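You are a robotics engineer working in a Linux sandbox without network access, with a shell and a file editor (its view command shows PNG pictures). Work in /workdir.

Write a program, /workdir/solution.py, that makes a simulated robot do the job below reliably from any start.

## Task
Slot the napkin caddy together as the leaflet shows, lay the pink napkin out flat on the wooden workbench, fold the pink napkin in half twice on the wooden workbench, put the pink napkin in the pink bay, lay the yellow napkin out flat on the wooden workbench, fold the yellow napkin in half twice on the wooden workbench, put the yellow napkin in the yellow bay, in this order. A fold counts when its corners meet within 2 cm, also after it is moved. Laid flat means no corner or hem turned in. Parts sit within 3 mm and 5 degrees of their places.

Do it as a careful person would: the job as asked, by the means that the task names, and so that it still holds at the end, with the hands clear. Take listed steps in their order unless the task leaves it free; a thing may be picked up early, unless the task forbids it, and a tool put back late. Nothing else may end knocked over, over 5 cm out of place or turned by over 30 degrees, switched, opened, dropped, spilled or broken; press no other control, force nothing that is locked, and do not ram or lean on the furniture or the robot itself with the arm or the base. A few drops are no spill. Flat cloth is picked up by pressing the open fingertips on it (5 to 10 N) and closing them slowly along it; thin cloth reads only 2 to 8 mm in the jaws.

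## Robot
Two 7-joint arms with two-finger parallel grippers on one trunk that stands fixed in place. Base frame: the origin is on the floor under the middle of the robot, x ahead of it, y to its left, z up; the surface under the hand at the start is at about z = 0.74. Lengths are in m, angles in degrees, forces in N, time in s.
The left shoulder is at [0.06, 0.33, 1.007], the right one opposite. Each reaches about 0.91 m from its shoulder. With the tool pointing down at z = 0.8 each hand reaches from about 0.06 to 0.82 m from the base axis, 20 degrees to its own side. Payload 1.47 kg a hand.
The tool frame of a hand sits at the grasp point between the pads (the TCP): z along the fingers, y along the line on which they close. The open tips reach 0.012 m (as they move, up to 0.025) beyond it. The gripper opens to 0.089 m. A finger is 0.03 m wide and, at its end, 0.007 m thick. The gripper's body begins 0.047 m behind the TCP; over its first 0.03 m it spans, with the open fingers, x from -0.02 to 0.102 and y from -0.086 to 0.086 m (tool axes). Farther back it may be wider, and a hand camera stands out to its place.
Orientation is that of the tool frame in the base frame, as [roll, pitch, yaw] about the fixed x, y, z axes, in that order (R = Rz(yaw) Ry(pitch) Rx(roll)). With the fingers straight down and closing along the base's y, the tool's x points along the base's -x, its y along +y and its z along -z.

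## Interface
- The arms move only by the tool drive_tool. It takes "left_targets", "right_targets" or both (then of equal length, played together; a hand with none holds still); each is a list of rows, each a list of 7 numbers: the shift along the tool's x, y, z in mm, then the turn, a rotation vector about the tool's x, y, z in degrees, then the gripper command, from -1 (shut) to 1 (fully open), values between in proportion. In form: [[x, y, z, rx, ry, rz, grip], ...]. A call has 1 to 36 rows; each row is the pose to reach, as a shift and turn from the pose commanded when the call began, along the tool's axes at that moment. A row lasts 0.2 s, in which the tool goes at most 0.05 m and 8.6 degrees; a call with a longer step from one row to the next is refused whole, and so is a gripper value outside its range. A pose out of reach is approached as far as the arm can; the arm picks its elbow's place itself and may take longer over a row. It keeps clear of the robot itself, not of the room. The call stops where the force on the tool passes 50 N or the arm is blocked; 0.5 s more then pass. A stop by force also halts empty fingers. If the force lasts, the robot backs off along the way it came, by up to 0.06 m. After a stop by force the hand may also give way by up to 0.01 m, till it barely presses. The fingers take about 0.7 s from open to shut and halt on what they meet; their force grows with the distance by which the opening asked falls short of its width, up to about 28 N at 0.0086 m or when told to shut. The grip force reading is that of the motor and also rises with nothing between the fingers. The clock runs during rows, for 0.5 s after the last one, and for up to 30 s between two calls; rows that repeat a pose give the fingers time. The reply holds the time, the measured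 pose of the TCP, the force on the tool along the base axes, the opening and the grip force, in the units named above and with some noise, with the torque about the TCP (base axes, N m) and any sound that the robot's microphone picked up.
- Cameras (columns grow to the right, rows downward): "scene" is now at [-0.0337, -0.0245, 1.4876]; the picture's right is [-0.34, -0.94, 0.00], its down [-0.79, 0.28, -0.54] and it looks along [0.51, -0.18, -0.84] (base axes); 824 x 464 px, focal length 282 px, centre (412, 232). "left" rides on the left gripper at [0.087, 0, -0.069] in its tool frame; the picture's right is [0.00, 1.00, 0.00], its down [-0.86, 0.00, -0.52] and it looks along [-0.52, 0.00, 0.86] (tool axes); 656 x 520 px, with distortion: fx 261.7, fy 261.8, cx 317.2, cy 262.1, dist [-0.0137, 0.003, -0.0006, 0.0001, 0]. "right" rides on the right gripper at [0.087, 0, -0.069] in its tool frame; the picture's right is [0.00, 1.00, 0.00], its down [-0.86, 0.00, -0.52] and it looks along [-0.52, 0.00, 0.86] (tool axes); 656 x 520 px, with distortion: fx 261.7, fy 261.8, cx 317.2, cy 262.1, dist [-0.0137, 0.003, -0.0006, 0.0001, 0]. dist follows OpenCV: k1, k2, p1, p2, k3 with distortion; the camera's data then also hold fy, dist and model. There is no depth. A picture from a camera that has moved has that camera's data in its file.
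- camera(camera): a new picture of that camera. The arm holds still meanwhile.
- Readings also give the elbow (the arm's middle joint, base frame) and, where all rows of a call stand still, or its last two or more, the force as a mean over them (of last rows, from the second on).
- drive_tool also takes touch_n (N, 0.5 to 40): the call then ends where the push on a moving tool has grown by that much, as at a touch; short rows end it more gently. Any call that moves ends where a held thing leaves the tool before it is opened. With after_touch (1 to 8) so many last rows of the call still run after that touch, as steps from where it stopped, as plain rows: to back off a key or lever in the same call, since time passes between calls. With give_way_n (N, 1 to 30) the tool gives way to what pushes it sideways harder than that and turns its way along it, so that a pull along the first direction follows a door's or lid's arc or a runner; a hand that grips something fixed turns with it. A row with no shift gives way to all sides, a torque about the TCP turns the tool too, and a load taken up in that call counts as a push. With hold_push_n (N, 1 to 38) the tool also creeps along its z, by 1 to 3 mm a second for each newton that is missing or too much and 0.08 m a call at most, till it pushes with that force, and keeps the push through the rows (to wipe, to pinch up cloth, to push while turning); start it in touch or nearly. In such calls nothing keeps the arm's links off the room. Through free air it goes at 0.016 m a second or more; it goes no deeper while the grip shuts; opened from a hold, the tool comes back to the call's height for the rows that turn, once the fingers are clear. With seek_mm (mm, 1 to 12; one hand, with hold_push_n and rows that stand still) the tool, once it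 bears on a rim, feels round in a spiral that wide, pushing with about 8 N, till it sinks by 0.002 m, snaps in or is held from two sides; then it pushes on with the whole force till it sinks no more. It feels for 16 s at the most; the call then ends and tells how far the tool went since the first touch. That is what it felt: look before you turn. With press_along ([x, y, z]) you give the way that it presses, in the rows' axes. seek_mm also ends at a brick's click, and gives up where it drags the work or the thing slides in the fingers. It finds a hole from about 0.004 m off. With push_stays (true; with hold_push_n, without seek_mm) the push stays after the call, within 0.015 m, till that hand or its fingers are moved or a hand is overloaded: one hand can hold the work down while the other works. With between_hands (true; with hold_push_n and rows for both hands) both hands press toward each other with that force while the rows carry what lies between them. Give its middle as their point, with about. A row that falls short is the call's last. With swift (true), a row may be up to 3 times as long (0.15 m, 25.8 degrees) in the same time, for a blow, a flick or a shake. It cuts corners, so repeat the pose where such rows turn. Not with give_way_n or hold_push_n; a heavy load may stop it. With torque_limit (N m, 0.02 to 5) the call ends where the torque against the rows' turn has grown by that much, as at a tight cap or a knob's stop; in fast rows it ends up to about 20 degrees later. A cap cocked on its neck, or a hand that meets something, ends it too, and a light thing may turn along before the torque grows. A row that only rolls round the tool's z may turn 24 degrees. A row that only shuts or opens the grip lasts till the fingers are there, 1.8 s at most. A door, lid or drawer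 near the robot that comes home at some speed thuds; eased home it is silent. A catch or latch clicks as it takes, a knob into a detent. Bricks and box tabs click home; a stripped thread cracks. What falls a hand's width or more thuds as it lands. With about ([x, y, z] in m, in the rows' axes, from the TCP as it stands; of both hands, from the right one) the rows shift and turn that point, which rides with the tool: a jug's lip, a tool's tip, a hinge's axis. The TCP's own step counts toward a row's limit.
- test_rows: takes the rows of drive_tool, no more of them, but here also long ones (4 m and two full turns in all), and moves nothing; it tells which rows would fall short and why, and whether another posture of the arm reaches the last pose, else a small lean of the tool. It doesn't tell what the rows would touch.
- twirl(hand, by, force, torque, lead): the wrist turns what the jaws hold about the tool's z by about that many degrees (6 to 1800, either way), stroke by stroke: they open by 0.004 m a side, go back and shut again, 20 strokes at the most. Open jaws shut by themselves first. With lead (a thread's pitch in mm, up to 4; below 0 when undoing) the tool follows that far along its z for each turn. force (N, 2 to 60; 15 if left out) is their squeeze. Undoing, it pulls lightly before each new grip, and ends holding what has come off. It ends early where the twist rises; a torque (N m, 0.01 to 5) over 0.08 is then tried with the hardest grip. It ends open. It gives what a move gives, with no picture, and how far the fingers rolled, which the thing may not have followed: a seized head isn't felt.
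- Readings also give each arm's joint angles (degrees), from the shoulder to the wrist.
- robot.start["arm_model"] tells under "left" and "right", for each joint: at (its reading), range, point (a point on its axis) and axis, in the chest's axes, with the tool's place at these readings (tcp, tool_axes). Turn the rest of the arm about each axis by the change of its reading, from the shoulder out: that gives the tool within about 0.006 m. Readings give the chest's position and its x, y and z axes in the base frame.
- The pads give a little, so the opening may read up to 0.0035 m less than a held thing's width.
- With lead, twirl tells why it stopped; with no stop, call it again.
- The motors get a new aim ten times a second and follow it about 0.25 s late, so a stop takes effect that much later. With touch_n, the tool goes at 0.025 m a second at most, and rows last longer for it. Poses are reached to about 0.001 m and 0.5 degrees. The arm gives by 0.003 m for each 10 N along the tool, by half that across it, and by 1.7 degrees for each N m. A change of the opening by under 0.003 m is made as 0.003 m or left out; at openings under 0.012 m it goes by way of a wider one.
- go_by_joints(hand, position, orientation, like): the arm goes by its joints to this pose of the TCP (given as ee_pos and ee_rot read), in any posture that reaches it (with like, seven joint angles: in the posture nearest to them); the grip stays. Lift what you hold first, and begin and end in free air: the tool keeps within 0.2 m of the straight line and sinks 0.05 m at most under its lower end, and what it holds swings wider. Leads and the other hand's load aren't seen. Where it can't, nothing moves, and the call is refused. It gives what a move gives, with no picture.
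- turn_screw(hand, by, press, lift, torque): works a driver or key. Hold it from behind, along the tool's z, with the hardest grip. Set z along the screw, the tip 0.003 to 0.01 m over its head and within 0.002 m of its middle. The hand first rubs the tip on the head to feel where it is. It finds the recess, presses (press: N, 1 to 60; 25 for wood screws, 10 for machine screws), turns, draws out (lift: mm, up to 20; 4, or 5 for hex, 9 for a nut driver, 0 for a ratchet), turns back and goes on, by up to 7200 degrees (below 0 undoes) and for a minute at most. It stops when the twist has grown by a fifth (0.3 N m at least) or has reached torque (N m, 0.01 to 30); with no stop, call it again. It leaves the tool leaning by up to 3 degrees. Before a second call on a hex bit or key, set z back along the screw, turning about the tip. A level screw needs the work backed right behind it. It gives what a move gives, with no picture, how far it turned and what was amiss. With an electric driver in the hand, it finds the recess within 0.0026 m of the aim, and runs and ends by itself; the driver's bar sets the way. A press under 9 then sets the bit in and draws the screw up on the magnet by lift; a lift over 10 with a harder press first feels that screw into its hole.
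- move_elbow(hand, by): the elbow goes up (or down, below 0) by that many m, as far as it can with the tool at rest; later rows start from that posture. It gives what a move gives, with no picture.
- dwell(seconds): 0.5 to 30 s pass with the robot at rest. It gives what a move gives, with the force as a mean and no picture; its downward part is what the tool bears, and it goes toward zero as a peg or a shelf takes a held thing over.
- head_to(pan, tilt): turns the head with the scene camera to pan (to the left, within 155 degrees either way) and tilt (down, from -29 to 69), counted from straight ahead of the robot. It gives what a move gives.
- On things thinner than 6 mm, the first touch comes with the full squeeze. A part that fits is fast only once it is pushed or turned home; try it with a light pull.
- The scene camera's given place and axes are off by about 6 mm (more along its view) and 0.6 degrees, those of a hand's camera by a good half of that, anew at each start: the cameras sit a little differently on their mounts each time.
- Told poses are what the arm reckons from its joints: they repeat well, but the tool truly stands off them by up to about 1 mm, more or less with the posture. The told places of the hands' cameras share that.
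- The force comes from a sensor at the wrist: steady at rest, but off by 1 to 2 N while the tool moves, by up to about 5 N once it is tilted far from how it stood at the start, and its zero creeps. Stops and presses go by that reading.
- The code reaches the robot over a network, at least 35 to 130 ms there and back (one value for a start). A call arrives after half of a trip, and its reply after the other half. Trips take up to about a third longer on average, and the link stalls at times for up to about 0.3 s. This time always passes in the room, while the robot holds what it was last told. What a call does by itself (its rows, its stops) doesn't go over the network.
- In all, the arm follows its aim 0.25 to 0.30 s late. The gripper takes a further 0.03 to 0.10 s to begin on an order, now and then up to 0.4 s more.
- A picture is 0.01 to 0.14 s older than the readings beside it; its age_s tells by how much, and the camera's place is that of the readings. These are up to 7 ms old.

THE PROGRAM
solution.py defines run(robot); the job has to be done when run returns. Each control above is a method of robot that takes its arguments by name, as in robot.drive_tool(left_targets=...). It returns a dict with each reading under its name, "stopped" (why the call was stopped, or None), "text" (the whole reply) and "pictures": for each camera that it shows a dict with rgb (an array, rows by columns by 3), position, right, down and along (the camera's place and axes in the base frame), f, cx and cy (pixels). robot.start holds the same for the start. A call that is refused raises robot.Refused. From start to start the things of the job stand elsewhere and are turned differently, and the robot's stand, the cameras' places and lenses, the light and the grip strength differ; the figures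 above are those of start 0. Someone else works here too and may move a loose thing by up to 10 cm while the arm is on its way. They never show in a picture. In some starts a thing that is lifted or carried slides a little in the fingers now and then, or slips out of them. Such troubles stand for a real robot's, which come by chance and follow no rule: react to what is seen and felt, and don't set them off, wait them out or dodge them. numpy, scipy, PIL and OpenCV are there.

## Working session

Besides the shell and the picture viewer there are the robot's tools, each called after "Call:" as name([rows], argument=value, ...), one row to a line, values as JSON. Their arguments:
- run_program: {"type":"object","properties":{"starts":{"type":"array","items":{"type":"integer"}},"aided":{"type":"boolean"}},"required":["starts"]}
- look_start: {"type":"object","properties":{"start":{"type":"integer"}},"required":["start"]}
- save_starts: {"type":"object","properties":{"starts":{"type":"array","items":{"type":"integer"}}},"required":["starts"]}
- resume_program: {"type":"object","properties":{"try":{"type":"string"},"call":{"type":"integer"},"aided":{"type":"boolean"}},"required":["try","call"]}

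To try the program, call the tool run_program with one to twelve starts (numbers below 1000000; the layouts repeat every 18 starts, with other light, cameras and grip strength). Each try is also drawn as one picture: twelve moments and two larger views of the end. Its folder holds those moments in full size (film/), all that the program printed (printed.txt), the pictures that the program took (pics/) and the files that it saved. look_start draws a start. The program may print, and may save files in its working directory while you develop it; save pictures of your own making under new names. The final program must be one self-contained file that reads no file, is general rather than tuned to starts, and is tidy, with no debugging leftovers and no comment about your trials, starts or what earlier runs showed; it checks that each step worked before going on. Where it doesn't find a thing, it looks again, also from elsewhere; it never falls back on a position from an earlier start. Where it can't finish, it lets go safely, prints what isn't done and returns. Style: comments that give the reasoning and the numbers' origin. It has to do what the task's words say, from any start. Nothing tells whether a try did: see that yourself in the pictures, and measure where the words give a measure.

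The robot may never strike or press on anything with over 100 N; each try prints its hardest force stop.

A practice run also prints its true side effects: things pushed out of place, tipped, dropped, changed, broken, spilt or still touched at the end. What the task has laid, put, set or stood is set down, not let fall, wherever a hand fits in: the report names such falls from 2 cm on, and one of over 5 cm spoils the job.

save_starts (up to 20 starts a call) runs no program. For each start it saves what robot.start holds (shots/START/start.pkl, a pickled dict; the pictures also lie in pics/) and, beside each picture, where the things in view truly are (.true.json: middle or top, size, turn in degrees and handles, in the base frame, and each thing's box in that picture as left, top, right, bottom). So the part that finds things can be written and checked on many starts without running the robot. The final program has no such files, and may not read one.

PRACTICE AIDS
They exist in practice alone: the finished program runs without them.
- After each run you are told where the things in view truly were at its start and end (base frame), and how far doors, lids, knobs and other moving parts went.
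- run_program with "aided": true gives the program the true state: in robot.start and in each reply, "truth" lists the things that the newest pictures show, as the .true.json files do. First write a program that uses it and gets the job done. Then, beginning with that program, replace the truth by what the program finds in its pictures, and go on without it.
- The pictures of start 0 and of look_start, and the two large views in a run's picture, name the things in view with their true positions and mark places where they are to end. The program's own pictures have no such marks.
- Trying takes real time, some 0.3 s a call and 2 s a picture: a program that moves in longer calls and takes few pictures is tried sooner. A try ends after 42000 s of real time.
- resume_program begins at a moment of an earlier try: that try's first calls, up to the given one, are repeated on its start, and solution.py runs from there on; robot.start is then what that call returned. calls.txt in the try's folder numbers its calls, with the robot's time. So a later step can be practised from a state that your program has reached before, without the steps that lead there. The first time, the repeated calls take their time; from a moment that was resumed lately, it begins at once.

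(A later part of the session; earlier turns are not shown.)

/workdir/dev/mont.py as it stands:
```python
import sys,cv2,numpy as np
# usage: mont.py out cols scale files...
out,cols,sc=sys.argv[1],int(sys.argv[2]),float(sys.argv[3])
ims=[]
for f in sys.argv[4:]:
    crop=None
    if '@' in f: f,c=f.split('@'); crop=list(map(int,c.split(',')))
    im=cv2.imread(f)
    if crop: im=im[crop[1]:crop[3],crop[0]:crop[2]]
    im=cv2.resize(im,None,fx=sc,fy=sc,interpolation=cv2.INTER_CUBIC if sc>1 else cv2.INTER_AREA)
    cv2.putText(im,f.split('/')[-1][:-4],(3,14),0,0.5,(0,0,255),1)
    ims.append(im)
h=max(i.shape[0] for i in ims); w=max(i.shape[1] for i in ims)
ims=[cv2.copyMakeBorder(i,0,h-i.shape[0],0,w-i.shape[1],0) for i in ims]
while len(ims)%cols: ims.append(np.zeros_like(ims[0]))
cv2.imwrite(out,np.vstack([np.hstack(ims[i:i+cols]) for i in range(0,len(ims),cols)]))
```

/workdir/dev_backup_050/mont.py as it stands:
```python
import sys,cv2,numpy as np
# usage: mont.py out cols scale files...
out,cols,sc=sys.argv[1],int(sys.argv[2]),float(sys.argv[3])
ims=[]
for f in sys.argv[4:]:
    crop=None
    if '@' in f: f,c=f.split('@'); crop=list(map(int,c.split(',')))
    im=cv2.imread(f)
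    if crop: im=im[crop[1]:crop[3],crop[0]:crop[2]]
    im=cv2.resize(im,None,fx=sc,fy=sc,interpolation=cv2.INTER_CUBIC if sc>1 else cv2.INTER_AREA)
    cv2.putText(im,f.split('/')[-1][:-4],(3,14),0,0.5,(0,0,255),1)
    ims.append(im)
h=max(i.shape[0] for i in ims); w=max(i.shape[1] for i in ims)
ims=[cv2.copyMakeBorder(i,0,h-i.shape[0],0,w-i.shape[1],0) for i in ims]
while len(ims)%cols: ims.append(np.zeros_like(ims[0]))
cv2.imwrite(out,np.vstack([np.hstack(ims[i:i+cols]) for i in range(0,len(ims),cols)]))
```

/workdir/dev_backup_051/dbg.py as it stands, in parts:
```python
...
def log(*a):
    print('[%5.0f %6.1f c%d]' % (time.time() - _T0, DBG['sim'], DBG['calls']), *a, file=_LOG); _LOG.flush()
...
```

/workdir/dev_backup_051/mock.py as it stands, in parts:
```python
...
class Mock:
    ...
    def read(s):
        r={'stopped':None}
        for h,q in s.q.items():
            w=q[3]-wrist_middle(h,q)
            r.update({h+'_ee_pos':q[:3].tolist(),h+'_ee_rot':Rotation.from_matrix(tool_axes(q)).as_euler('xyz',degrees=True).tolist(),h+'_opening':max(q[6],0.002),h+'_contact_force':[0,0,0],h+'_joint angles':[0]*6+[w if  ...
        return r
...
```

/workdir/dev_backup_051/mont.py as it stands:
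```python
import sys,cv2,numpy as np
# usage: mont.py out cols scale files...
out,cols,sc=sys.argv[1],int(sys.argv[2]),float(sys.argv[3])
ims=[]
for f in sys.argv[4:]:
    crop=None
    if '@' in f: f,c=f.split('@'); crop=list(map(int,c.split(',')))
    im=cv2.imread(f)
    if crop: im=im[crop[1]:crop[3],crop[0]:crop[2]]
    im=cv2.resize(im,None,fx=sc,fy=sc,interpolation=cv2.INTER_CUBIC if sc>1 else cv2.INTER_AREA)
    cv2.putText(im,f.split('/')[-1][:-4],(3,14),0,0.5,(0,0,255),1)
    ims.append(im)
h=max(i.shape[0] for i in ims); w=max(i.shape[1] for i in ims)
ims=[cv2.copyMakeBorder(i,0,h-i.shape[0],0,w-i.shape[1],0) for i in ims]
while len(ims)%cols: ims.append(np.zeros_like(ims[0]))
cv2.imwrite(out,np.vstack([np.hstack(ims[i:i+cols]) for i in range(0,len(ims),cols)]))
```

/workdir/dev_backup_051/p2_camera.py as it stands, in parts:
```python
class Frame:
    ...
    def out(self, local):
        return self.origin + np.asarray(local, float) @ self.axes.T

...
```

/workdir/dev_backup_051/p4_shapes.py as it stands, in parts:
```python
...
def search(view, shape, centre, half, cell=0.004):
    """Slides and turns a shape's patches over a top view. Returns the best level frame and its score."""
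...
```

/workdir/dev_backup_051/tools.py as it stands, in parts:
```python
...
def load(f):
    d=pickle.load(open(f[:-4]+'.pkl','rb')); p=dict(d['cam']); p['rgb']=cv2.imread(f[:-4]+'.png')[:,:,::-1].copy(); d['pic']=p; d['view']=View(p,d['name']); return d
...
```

View /workdir/dev/v.png

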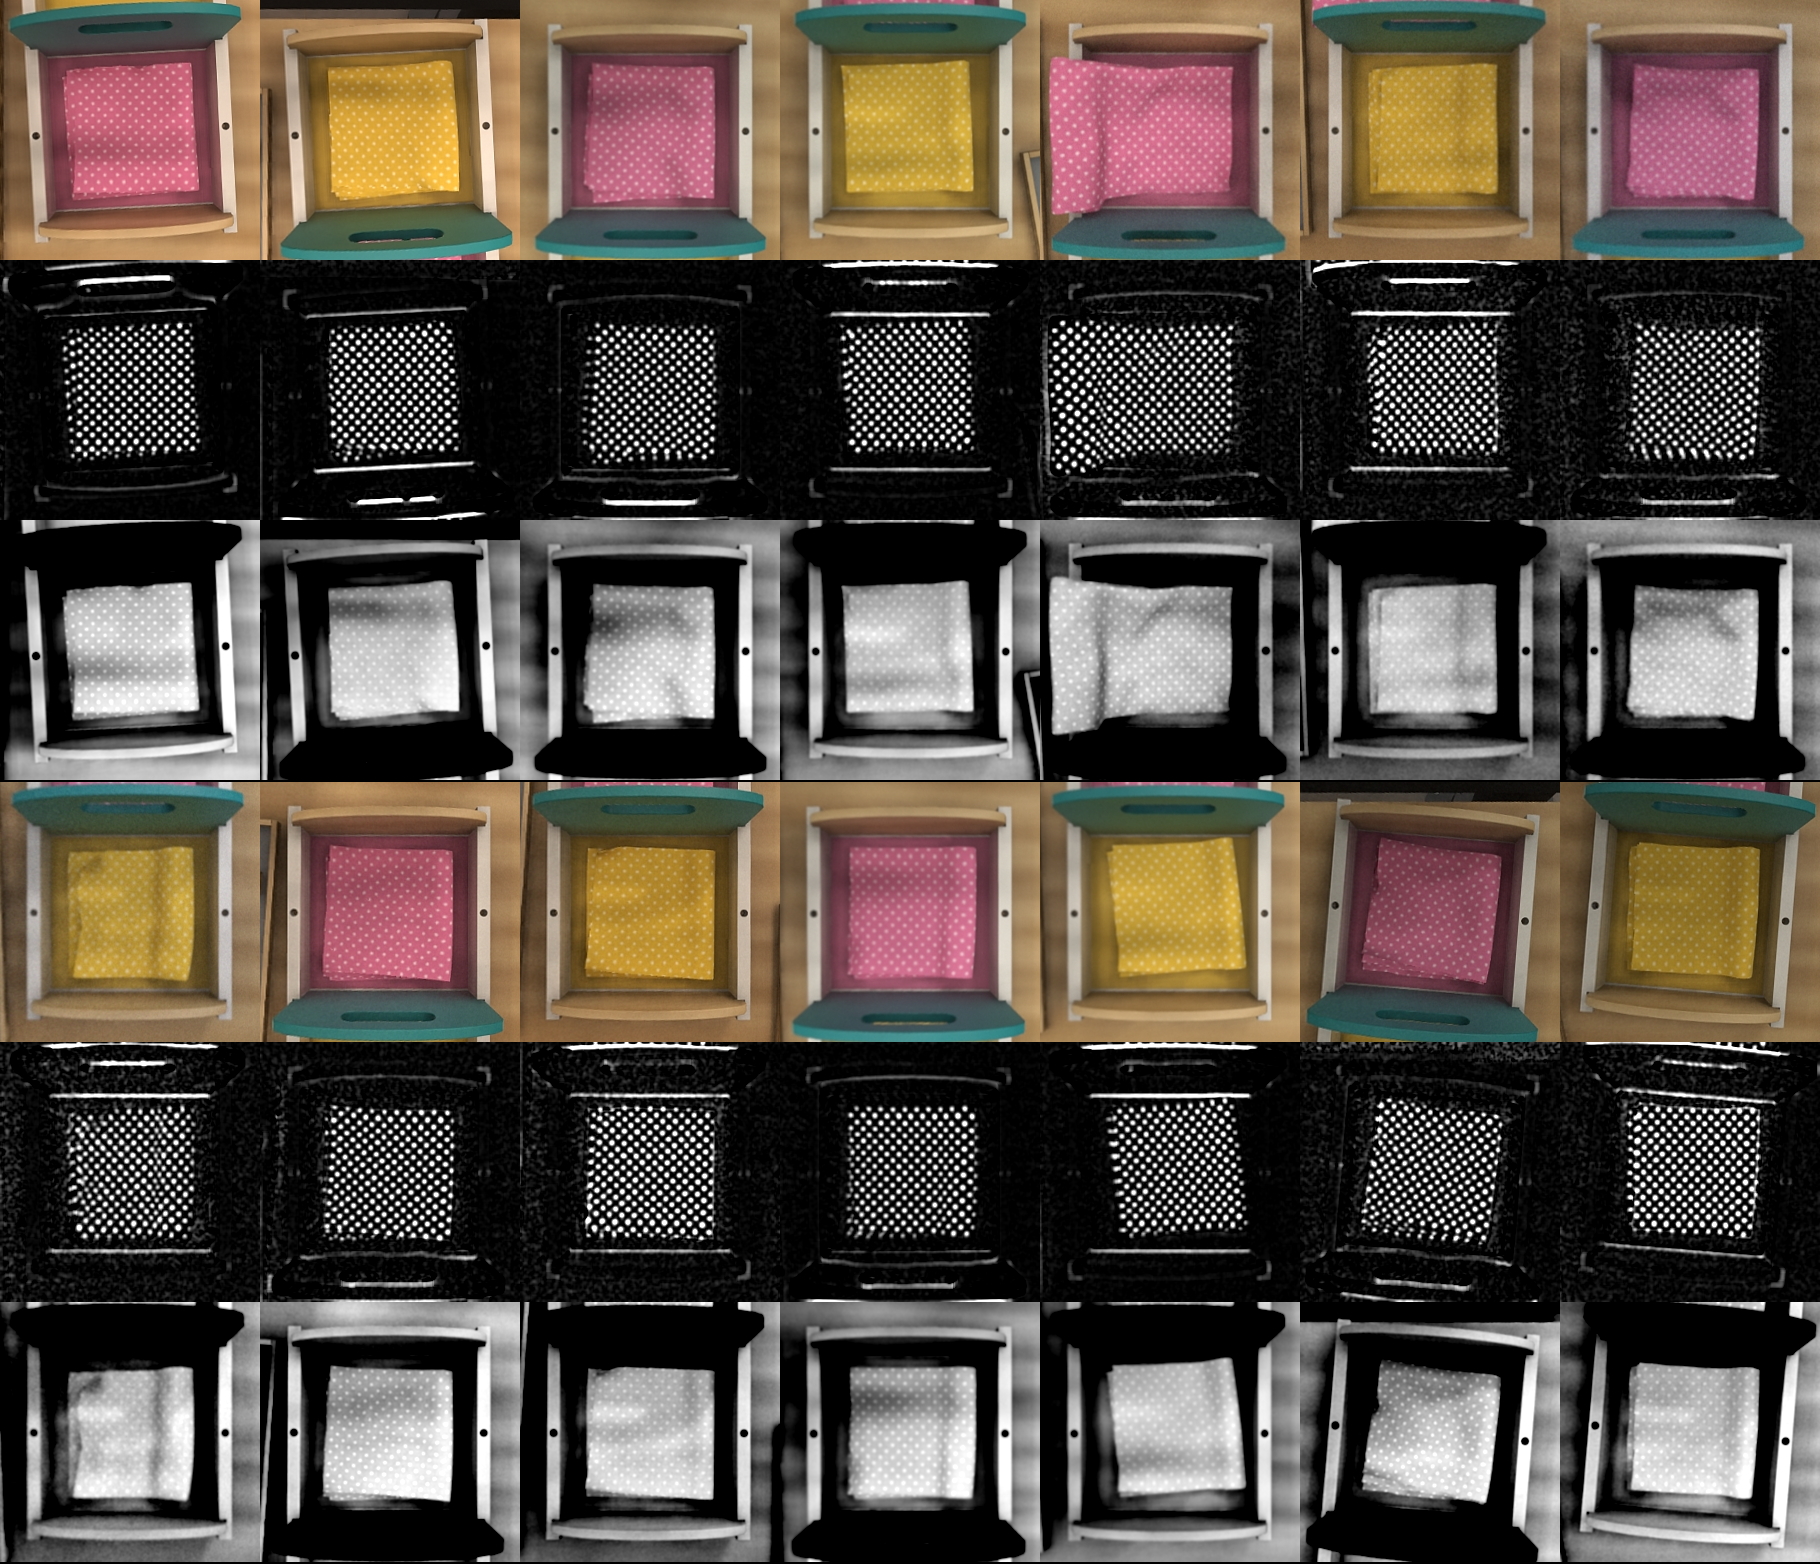

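```bash
cd /workdir && cat > dev/moved.py <<'EOF'
import sys,glob,pickle,re,numpy as np
for r in sys.argv[1:]:
    L=open(r+'/log.txt').read().split('\n'); lim=999
    for l in L:
        if ' pic v' in l: n=int(l.split('pic v')[1][:3])
        if ' SPACE ' in l: lim=n+1; break
    last={}; out=[]
    for f in sorted(glob.glob(r+'/v*.pkl')):
        n=int(f[-7:-4]); T=pickle.load(open(f,'rb'))['truth'] or []
        for t in T:
            if 'centre' not in t or sum(u['name']==t['name'] for u in T)>1 or any(k in t['name'] for k in('side','board','divider')) and 'tray' not in t['name']: continue
            if 'napkin' in t['name'] and 'caddy' not in t['name'] and n>lim: continue
            c=np.array(t['centre'])
            if t['name'] in last and np.linalg.norm(c-last[t['name']])>0.008: out.append((n,t['name'],((c-last[t['name']])*1000).round().tolist()))
            last[t['name']]=c
    held=[re.search(r'held \[([^\]]*)\]',l).group(1).split() for l in L if '] held ' in l]
    print(r[-8:],out,'held',[round(max(abs(float(x)) for x in h),1) for h in held],'GRIPs',sum(' GRIP ' in l for l in L))
EOF
python3 dev/moved.py runs/051_* runs/015_* runs/016_* 2>&1 | cut -c1-260; ls runs/051_start90 | grep -v "^v[0-9]" | head; cat runs/051_start90/printed.txt | head
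```

```text
start101 [] held [0.4, 0.5, 0.6, 0.5, 0.6, 2.4, 0.6, 0.8, 0.5] GRIPs 8
start102 [] held [1.1, 1.6, 0.4, 0.6, 0.4] GRIPs 5
start104 [] held [1.3, 1.3, 1.3, 0.8, 0.6] GRIPs 5
start106 [] held [3.8, 5.9, 0.9, 1.3, 0.2] GRIPs 6
_start90 [] held [0.2, 0.8, 0.4, 0.4, 0.6] GRIPs 5
_start91 [] held [0.7, 0.7, 0.4, 0.4, 1.4, 1.5, 0.5] GRIPs 6
_start93 [] held [1.0, 0.6, 0.6, 2.5, 0.9] GRIPs 5
_start95 [] held [0.4, 0.5, 0.8, 0.6, 0.8] GRIPs 5
_start98 [] held [0.5, 0.7, 1.2, 0.9, 1.8] GRIPs 5
_start99 [] held [0.3, 0.4, 1.1, 0.8, 0.3] GRIPs 5
_start36 [] held [0.6, 0.7, 0.5, 0.3, 0.5] GRIPs 5
_start38 [(53, 'board tray', [-9.0, 2.0, 0.0])] held [0.8, 0.8, 0.2, 0.5, 0.3, 0.5, 0.3, 0.4, 0.2, 0.5, 0.7, 1.1, 0.4] GRIPs 9
_start39 [] held [0.6, 0.5, 0.3, 0.6, 2.6, 1.1] GRIPs 5
_start41 [] held [0.5, 0.1, 0.3, 0.7, 0.5, 0.7] GRIPs 5
_start43 [] held [1.1, 1.1, 0.8, 1.1] GRIPs 4
_start47 [] held [0.2, 0.7, 0.2, 0.3, 1.6, 1.4, 1.4, 0.9, 0.1, 1.8, 0.4, 1.6, 0.4, 1.4, 0.2] GRIPs 9
_start49 [] held [0.6, 1.0, 0.5, 0.9, 0.9, 1.0] GRIPs 5
_start51 [] held [1.6, 1.4, 0.5, 1.1, 0.6, 2.7, 0.2, 1.3, 0.5, 0.8, 0.2, 0.1] GRIPs 8
_start47 [] held [] GRIPs 0
calls.txt
film
film.png
log.txt
pics
printed.txt
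solution.py
```

```bash
cd /workdir && for r in 101 106 91; do echo == $r; sed -n '1,/ SPACE /p' runs/051_start$r/log.txt | grep -E "\] (GRIP|held|caught|down|top|side|end board|divider|tray) " | sed -E 's/^\[[^]]*c([0-9]+)\] /\1 /' | awk '{ if ($2=="caught") printf "x"; else if ($2=="GRIP") printf "\n%s", $0; else if ($2=="held"||$2=="top") printf " | %s", substr($0,1,75); else if ($2=="down") printf " down"; else printf " (%s)", $2 }'; echo; done
```

```text
== 101
 (side)
49 GRIP side right 0 0 | 58 held [ 0.42  0.07 -0.29] [ 0.   -0.18 -0.02] 121 17 down | 70 top -0.8000000000000229 (side)
75 GRIP side right 180 0 (side)
91 GRIP side right 180 0 | 100 held [-0.18  0.52 -0.3 ] [-0.    0.04 -0.22] 110 13 down | 112 top -0.9000000000000119 (tray) (end)
122 GRIP end board right 180 0 (end) | 130 held [-0.63  0.03 -0.  ] [-0.    0.    0.04] 27 10 down | 139 held [-0.48 -0.14 -0.  ] [ 0.   -0.    0.19] 28 10 down (tray) (end)
158 GRIP end board right 180 0 (end) | 166 held [0.15 0.63 0.  ] [ 0.   -0.    0.01] 46 10 down | 178 top -1.100000000000101 (tray) (end) (end)
187 GRIP end board left 0 0 (end) | 198 held [0.34 2.41 0.  ] [-0.   -0.    1.55] 30 10 down | 207 held [0.3  0.59 0.  ] [-0.    0.    0.13] 37 10 down (tray) (end) (end)
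230 GRIP end board left 0 0 (end) | 241 held [-0.57  0.85  0.  ] [0.   0.   0.26] 48 10 down | 253 top -0.200000000000089 (tray) (divider)
262 GRIP divider right 180 10 (divider) | 270 held [-0.47 -0.02 -0.  ] [ 0.   -0.   -0.11] 85 10 down | 282 top -0.7000000000000339
== 106
 (side)
49 GRIP side right 180 0 | 58 held [-0.16 -0.61 -3.75] [-0.    0.29 -0.13] 128 16 down | 70 top -0.6000000000000449 (side)
75 GRIP side right 0 0 (side)
91 GRIP side right 0 0 | 100 held [ 2.56  0.82 -5.86] [ 0.   -0.31  0.09] 127 20 down | 112 top -0.6000000000000449 (tray) (end)
122 GRIP end board left 0 0 (end) | 130 held [-0.01 -0.89 -0.  ] [-0.    0.   -0.47] 45 10 down | 142 top -1.100000000000101 (tray) (end) (end)
151 GRIP end board right 180 0 (end) | 162 held [ 0.08 -1.32 -0.  ] [ 0.   -0.    0.19] 46 10 down | 174 top -0.7000000000000339 (tray) (divider)
181 GRIP divider left 0 0 (divider) | 192 held [ 0.03 -0.2   0.  ] [-0.   -0.   -0.23] 84 8 down | 204 top -1.1999999999999789
== 91
 (side)
49 GRIP side right 180 0 | 58 held [-0.67 -0.61 -0.13] [ 0.    0.09 -0.06] 125 19 down | 70 top -0.9000000000000119 (side)
75 GRIP side right 0 0 | 84 held [0.65 0.68 0.09] [ 0.   -0.15 -0.07] 129 22 down | 96 top -0.8000000000000229 (tray) (end)
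106 GRIP end board left 0 0 (end) | 117 held [ 0.43  0.32 -0.  ] [-0.    0.   -0.02] 48 10 down | 129 top -2.000000000000113 (tray) (end) (end)
140 GRIP end board right 180 0 (end) | 148 held [0.36 0.36 0.  ] [ 0.   0.  -0.1] 45 10 down | 155 held [-1.4 -0.2 -0. ] [ 0.   -0.    0.26] 46 10 down (tray) (end) (end)
174 GRIP end board right 180 0 (end) | 182 held [1.54 0.02 0.  ] [-0.   -0.   -0.11] 46 10 down | 194 top -0.7000000000000339 (tray) (divider)
201 GRIP divider right 180 10 (divider) | 209 held [-0.47  0.17  0.  ] [-0.   -0.   -0.24] 95 10 down | 221 top -0.9000000000000119
```

```bash
cd /workdir && cat dev/lg.sh; dev/lg.sh 051_101 75 88 170; echo; dev/lg.sh 051_101 130 138 170; echo; dev/lg.sh 051_106 75 84 170
```

```text
#!/bin/bash
awk -v a=$2 -v b=$3 '{match($0,/c[0-9]+\]/); c=substr($0,RSTART+1,RLENGTH-2)+0; if(c>=a&&c<=b) print}' /workdir/runs/${1/_/_start}/log.txt | grep -vE "'hand'|pic v" | sed -e 's/^\[[^c]*c/c/' -e 's/array//g' -e 's/np.float64//g' -e 's/\b0\.\([0-9]\)/.\1/g' -e 's/, / /g' | cut -c1-${4:-200}
c75] side [ .4665 -.4897  .746 ] -.09047693676685144 263
c75] GRIP side right 180 0
c77]     r[.4663 -.4901 .8904][180.0 .0 -.2] F[-.1 -.1 .1] o0.0296 j7=-21 
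c79]     r[.4664 -.49 .8905][180.0 .0 -.2] F[.0 .2 .2] o0.0296 j7=-21 
c80]    {'touch_n': 8} r[.4665 -.4898 .7829][180.0 .0 -.2] F[-.1 .6 -.2] o0.0296 j7=-25 
c81]     r[.4675 -.4898 .7827][180.0 .0 -.1] F[.19 .37 .11] o0.0119 j7=-25 
c82]     r[.4671 -.4899 .8027][180.0 .0 -.2] F[.4 .2 -.1] o0.0000 j7=-24 stopped in row 2 (right hand): the held thing left the tool; the commanded pose is now the measur
c83]     r[.4672 -.4899 .8027][180.0 .0 -.2] F[.09 .21 .07] o0.0299 j7=-24 
c84]     r[.4669 -.4901 .8904][179.9 -.1 -.2] F[-.1 .2 -.3] o0.0299 j7=-21 
c85]     r[.4668 -.4896 .9296][180.0 -.1 -.1] F[.2 .7 -.1] o0.0299 j7=-20 
c87]     r[.4012 -.3559 .9534][179.9 -12.9 93.0] F[.3 .2 .0] o0.0887 j7=-110 

c130] base [-.99 -.74  0.  ] -.0015724555150029573
c130] held [-.63  .03 -0.  ] [-0.    0.    .04] 27 10
c131]     r[.5664 -.2764 .8493][180.0 -.1 93.0] F[.43 .45 -.47] o0.0082 j7=-86 
c132]     r[.5663 -.2766 .8463][180.0 -.1 93.0] F[.36 .42 -.35] o0.0082 j7=-85 
c133]     r[.5664 -.2764 .8442][180.0 -.1 93.0] F[.19 .31 -.4] o0.0082 j7=-85 
c134]     r[.5664 -.2766 .8428][180.0 -.1 93.0] F[.26 .4 -.41] o0.0082 j7=-85 
c135]    {'touch_n': 8} r[.5669 -.2766 .8195][180.0 -.2 93.0] F[.1 .2 .4] o0.0082 j7=-85 stopped in row 9 (right hand): the force on the tool changed by as much as was as
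c135] down [ 1.0504 -.0035  7.1     .1964  .1    -.1     0.    ]
c136]    {'hold_push_n': 12 'press_along': [-.001745328365898422 .0017453257076117572 .9999969538288951]} r[.5672 -.2766 .8194][179.9 -.1 92.9] F[-3.06 -.31 9.82] o0.0082
c137]     r[.4709 -.3411 .8511][-179.8 -.1 92.6] F[.33 .58 1.11] o0.0082 j7=-94 
c138]     r[.4719 -.3412 .8566][-179.8 -.1 93.0] F[.1 .3 -.5] o0.0082 j7=-95 

c75] side [ .4592 -.4194  .746 ] -174.31007162792295 263
c75] GRIP side right 0 0
c77]     r[.4595 -.4191 .8901][-180.0 .1 5.8] F[.6 .3 .5] o0.0297 j7=-18 
c79]     r[.4595 -.4191 .8904][-180.0 .0 5.8] F[.4 .4 .5] o0.0297 j7=-18 
c80]    {'touch_n': 8} r[.4596 -.4196 .7828][-180.0 .1 5.8] F[.6 .0 .5] o0.0297 j7=-19 
c81]     r[.4597 -.4197 .783][180.0 .0 5.7] F[.62 -.22 .56] o0.0119 j7=-19 
c82]     r[.4593 -.4197 .8033][-180.0 .1 5.8] F[.3 .0 -1.0] o0.0119 j7=-19 
c83]     r[.4461 -.3317 .9303][179.7 .0 3.2] F[.5 -.4 .3] o0.0000 j7=-4 stopped in row 9 (right hand): the held thing left the tool; the commanded pose is now the measure
c84]     r[.4461 -.331 .9302][179.7 .0 3.3] F[.46 -.43 .37] o0.0301 j7=-4 
```

```bash
cd /workdir && grep -E "c8[23]\]|c9[0-9]\] (side|GRIP)|c8[4-9]\] side" runs/051_start106/log.txt | cut -c1-420; grep -E "c82\]|c91\] side" runs/051_start101/log.txt | cut -c1-420; grep -c "left the tool" runs/0{15,48,49,50,51}_*/log.txt | grep -v ":0"; grep -h "left the tool" runs/0{15,48,49,50,51}_*/log.txt | cut -c1-190 | sed -e 's/, / /g'; sed -n 80,86p runs/051_start106/calls.txt | cut -c1-200
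```

```text
[  265  133.3 c82]     r[0.4593, -0.4197, 0.8033][-180.0, 0.1, 5.8] F[0.3, 0.0, -1.0] o0.0119 j7=-19 
[  270  135.4 c83]     r[0.4461, -0.3317, 0.9303][179.7, 0.0, 3.2] F[0.5, -0.4, 0.3] o0.0000 j7=-4 stopped in row 9 (right hand): the held thing left the tool; the commanded pose is now the measured one
[  293  147.2 c91] side [ 0.4586 -0.3842  0.746 ] -174.85904891336352 202
[  293  147.2 c91] GRIP side right 0 0
[  278  138.7 c82]     r[0.4671, -0.4899, 0.8027][180.0, 0.0, -0.2] F[0.4, 0.2, -0.1] o0.0000 j7=-24 stopped in row 2 (right hand): the held thing left the tool; the commanded pose is now the measured one
[  304  152.6 c91] side [ 0.4659 -0.4898  0.746 ] -0.1282826172951606 263
runs/015_start39/log.txt:1
runs/048_start73/log.txt:1
runs/048_start75/log.txt:1
runs/048_start86/log.txt:1
runs/051_start101/log.txt:1
runs/051_start106/log.txt:1
runs/051_start99/log.txt:1
[  681  296.7 c187]     l[0.5258 -0.1405 0.8761][180.0 -0.2 -89.5] F[-0.1 0.3 -0.2] o0.0000 j7=-40 stopped in row 6 (left hand): the held thing left the tool; the commanded pose is now
[  287  125.2 c76]     l[0.4722 0.3174 0.7832][-180.0 -0.1 36.5] F[-0.3 0.1 0.7] o0.0000 j7=39 r[0.3932 0.1637 0.7816][179.8 -0.1 67.7] F[0.0 0.5 0.4] o0.0024 j7=-13 stopped in r
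[ 1097  317.6 c175]     l[0.5691 0.3294 0.7691][-179.9 0.1 90.4] F[-0.3 0.4 -0.1] o0.0016 j7=87 r[0.572 0.1123 0.7754][-179.0 0.0 -89.6] F[-0.3 0.1 1.5] o0.0000 j7=130 stopped in
[  947  304.3 c173]     r[0.3996 0.0104 0.9314][179.8 -0.1 -99.4] F[0.8 -0.2 -0.6] o0.0000 j7=145 stopped in row 4 (right hand): the held thing left the tool; the commanded pose is now
[  278  138.7 c82]     r[0.4671 -0.4899 0.8027][180.0 0.0 -0.2] F[0.4 0.2 -0.1] o0.0000 j7=-24 stopped in row 2 (right hand): the held thing left the tool; the commanded pose is now th
[  270  135.4 c83]     r[0.4461 -0.3317 0.9303][179.7 0.0 3.2] F[0.5 -0.4 0.3] o0.0000 j7=-4 stopped in row 9 (right hand): the held thing left the tool; the commanded pose is now the 
[ 1198  426.9 c261]     l[0.2926 0.2328 1.0506][-179.9 0.0 -84.1] F[0.3 0.0 0.2] o0.0020 j7=-32 r[0.3134 0.0322 1.0495][-179.8 0.0 -84.1] F[0.1 0.1 0.0] o0.0000 j7=140 stopped in
80 130.9 s drive_tool
81 132.3 s drive_tool
82 133.3 s drive_tool
83 135.4 s drive_tool
84 136.6 s drive_tool
85 137.4 s drive_tool
86 140.0 s go_by_joints
```

```bash
cd /workdir && dev/lg.sh 015_39 180 200 150 | cut -c1-150; tail -3 runs/015_start39/log.txt | cut -c1-200; ls runs/015_start39/film runs/015_start39/v0[34]*.png | tail -22 | tr '\n' ' '; grep -n "pic v" runs/051_start106/log.txt | sed -n 15,22p
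```

```text
c180]     l[.5253 -.1409 .8865][179.9 -29.9 -89.8] F[-.16 .25 -.92] o0.0080 j7=-62 
c181]     l[.5254 -.1409 .8849][179.9 -29.9 -89.8] F[-.06 .31 -.96] o0.0080 j7=-62 
c182]     l[.5254 -.1409 .8827][179.9 -29.9 -89.9] F[.03 .25 -1.03] o0.0080 j7=-62 
c183]    {'touch_n': 8} l[.5258 -.1413 .8535][179.9 -30.0 -89.9] F[-1.5 2.2 5.5] o0.0080 j7=-64 
c183] down [ .9584 -.3332  .3    -.0593  0.     -.1     0.    ]
c184]    {'hold_push_n': 12 'press_along': [-.4999999999999998 -2.220446049250313e-16 .8660254037844386]} l[.526 -.1414 .8533][-179.8 -30.2 -90.0] F[-
c185]     l[.526 -.1412 .8533][-179.9 -30.3 -90.0] F[-.12 .33 -.13] o0.0301 j7=-64 
c186]     l[.5255 -.1409 .8759][180.0 -29.8 -89.9] F[.1 .3 .2] o0.0301 j7=-62 
c187]     l[.5258 -.1405 .8761][180.0 -.2 -89.5] F[-.1 .3 -.2] o0.0000 j7=-40 stopped in row 6 (left hand): the held thing left the tool; the commande
c188]    {'touch_n': 10} l[.5277 -.1403 .8722][-179.6 -.4 -89.5] F[-.6 3.1 8.9] o0.0000 j7=-40 
c188] top -.8000000000000229
c189]     l[.5259 -.1405 .8931][-179.9 -.2 -89.6] F[.0 .8 .2] o0.0000 j7=-40 
c190]     l[.5263 -.1407 .9291][-179.9 -.2 -89.6] F[-.2 .2 -.1] o0.0000 j7=-40 
c192]     l[.2698 .4696 .9997][180.0 .0 -70.1] F[-.07 .26 -.26] o0.0000 j7=-102 
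[  698  303.7 c191]    {'hand': 'left', 'position': [0.27, 0.47, 1.0], 'orientation': [180.0, 0.0, -70.00000000000003], 'like': [np.float64(-33.69006752597978), 20, 0, 100, 0, 70, np.float64(-103.6900
[  700  304.9 c192]     l[0.2698, 0.4696, 0.9997][180.0, 0.0, -70.1] F[-0.07, 0.26, -0.26] o0.0000 j7=-102 
[  701  304.9 c193]    pic v035 scene
runs/015_start39/v030.png runs/015_start39/v031.png runs/015_start39/v032.png runs/015_start39/v033.png runs/015_start39/v034.png runs/015_start39/v035.png  runs/015_start39/film: 00_0s.png 01_17s.png 02_35s.png 03_58s.png 04_75s.png 05_100s.png 06_119s.png 07_148s.png 08_175s.png 09_221s.png 10_261s.png 11_305s.png 55:[  155   84.8 c52]    pic v015 right
61:[  188   96.9 c58]    pic v016 right
82:[  239  119.4 c75]    pic v017 right
87:[  250  125.1 c78]    pic v018 right
97:[  279  141.2 c88]    pic v019 right
100:[  292  147.2 c91]    pic v020 right
105:[  306  153.9 c94]    pic v021 right
111:[  331  166.2 c100]    pic v022 right
```

```bash
cd /workdir && python3 - <<'EOF'
import pickle
for n in (17,18,19,20,21,22):
    d=pickle.load(open(f'runs/051_start106/v{n:03d}.pkl','rb'))
    print(n,[(t['name'],t.get('centre'),t.get('turn'),t.get('tilt')) for t in d['truth'] if 'side' in t['name'] or 'tray' in t['name']])
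print([t for t in d['truth'] if 'side' in t['name']][:1])
EOF
python3 dev/mont.py dev/v.png 3 0.8 runs/051_start106/v017.png runs/051_start106/v019.png runs/051_start106/v020.png
```

```text
17 [('caddy side', [0.423, -0.327, 0.764], None, 0), ('caddy side', [0.459, -0.419, 0.762], None, 0), ('narrow tray', [0.462, -0.444, 0.747], None, 0)]
18 [('caddy side', [0.423, -0.327, 0.764], None, 0), ('caddy side', [0.459, -0.419, 0.762], None, 0), ('narrow tray', [0.462, -0.444, 0.747], None, 0)]
19 [('caddy side', [0.423, -0.327, 0.764], None, 0), ('caddy side', [0.455, -0.384, 0.756], None, 0), ('narrow tray', [0.462, -0.444, 0.747], None, 0), ('board tray', [0.6, -0.012, 0.751], None, 0)]
20 [('caddy side', [0.423, -0.327, 0.764], None, 0), ('caddy side', [0.455, -0.384, 0.756], None, 0), ('narrow tray', [0.462, -0.444, 0.747], None, 0), ('board tray', [0.6, -0.012, 0.751], None, 0)]
21 [('caddy side', [0.423, -0.327, 0.764], None, 0), ('caddy side', [0.455, -0.384, 0.756], None, 0), ('narrow tray', [0.462, -0.444, 0.747], None, 0), ('board tray', [0.6, -0.012, 0.751], None, 0)]
22 [('caddy side', [0.423, -0.327, 0.764], None, 0), ('caddy side', [0.421, -0.188, 0.803], None, 0), ('board tray', [0.6, -0.012, 0.751], None, 0), ('narrow tray', [0.462, -0.444, 0.747], None, 0)]
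[{'name': 'caddy side', 'centre': [0.423, -0.327, 0.764], 'size': [0.012, 0.362, 0.032], 'yaw': -90.0, 'tilt': 0, 'foot_top_z': [0.748, 0.78]}]
```

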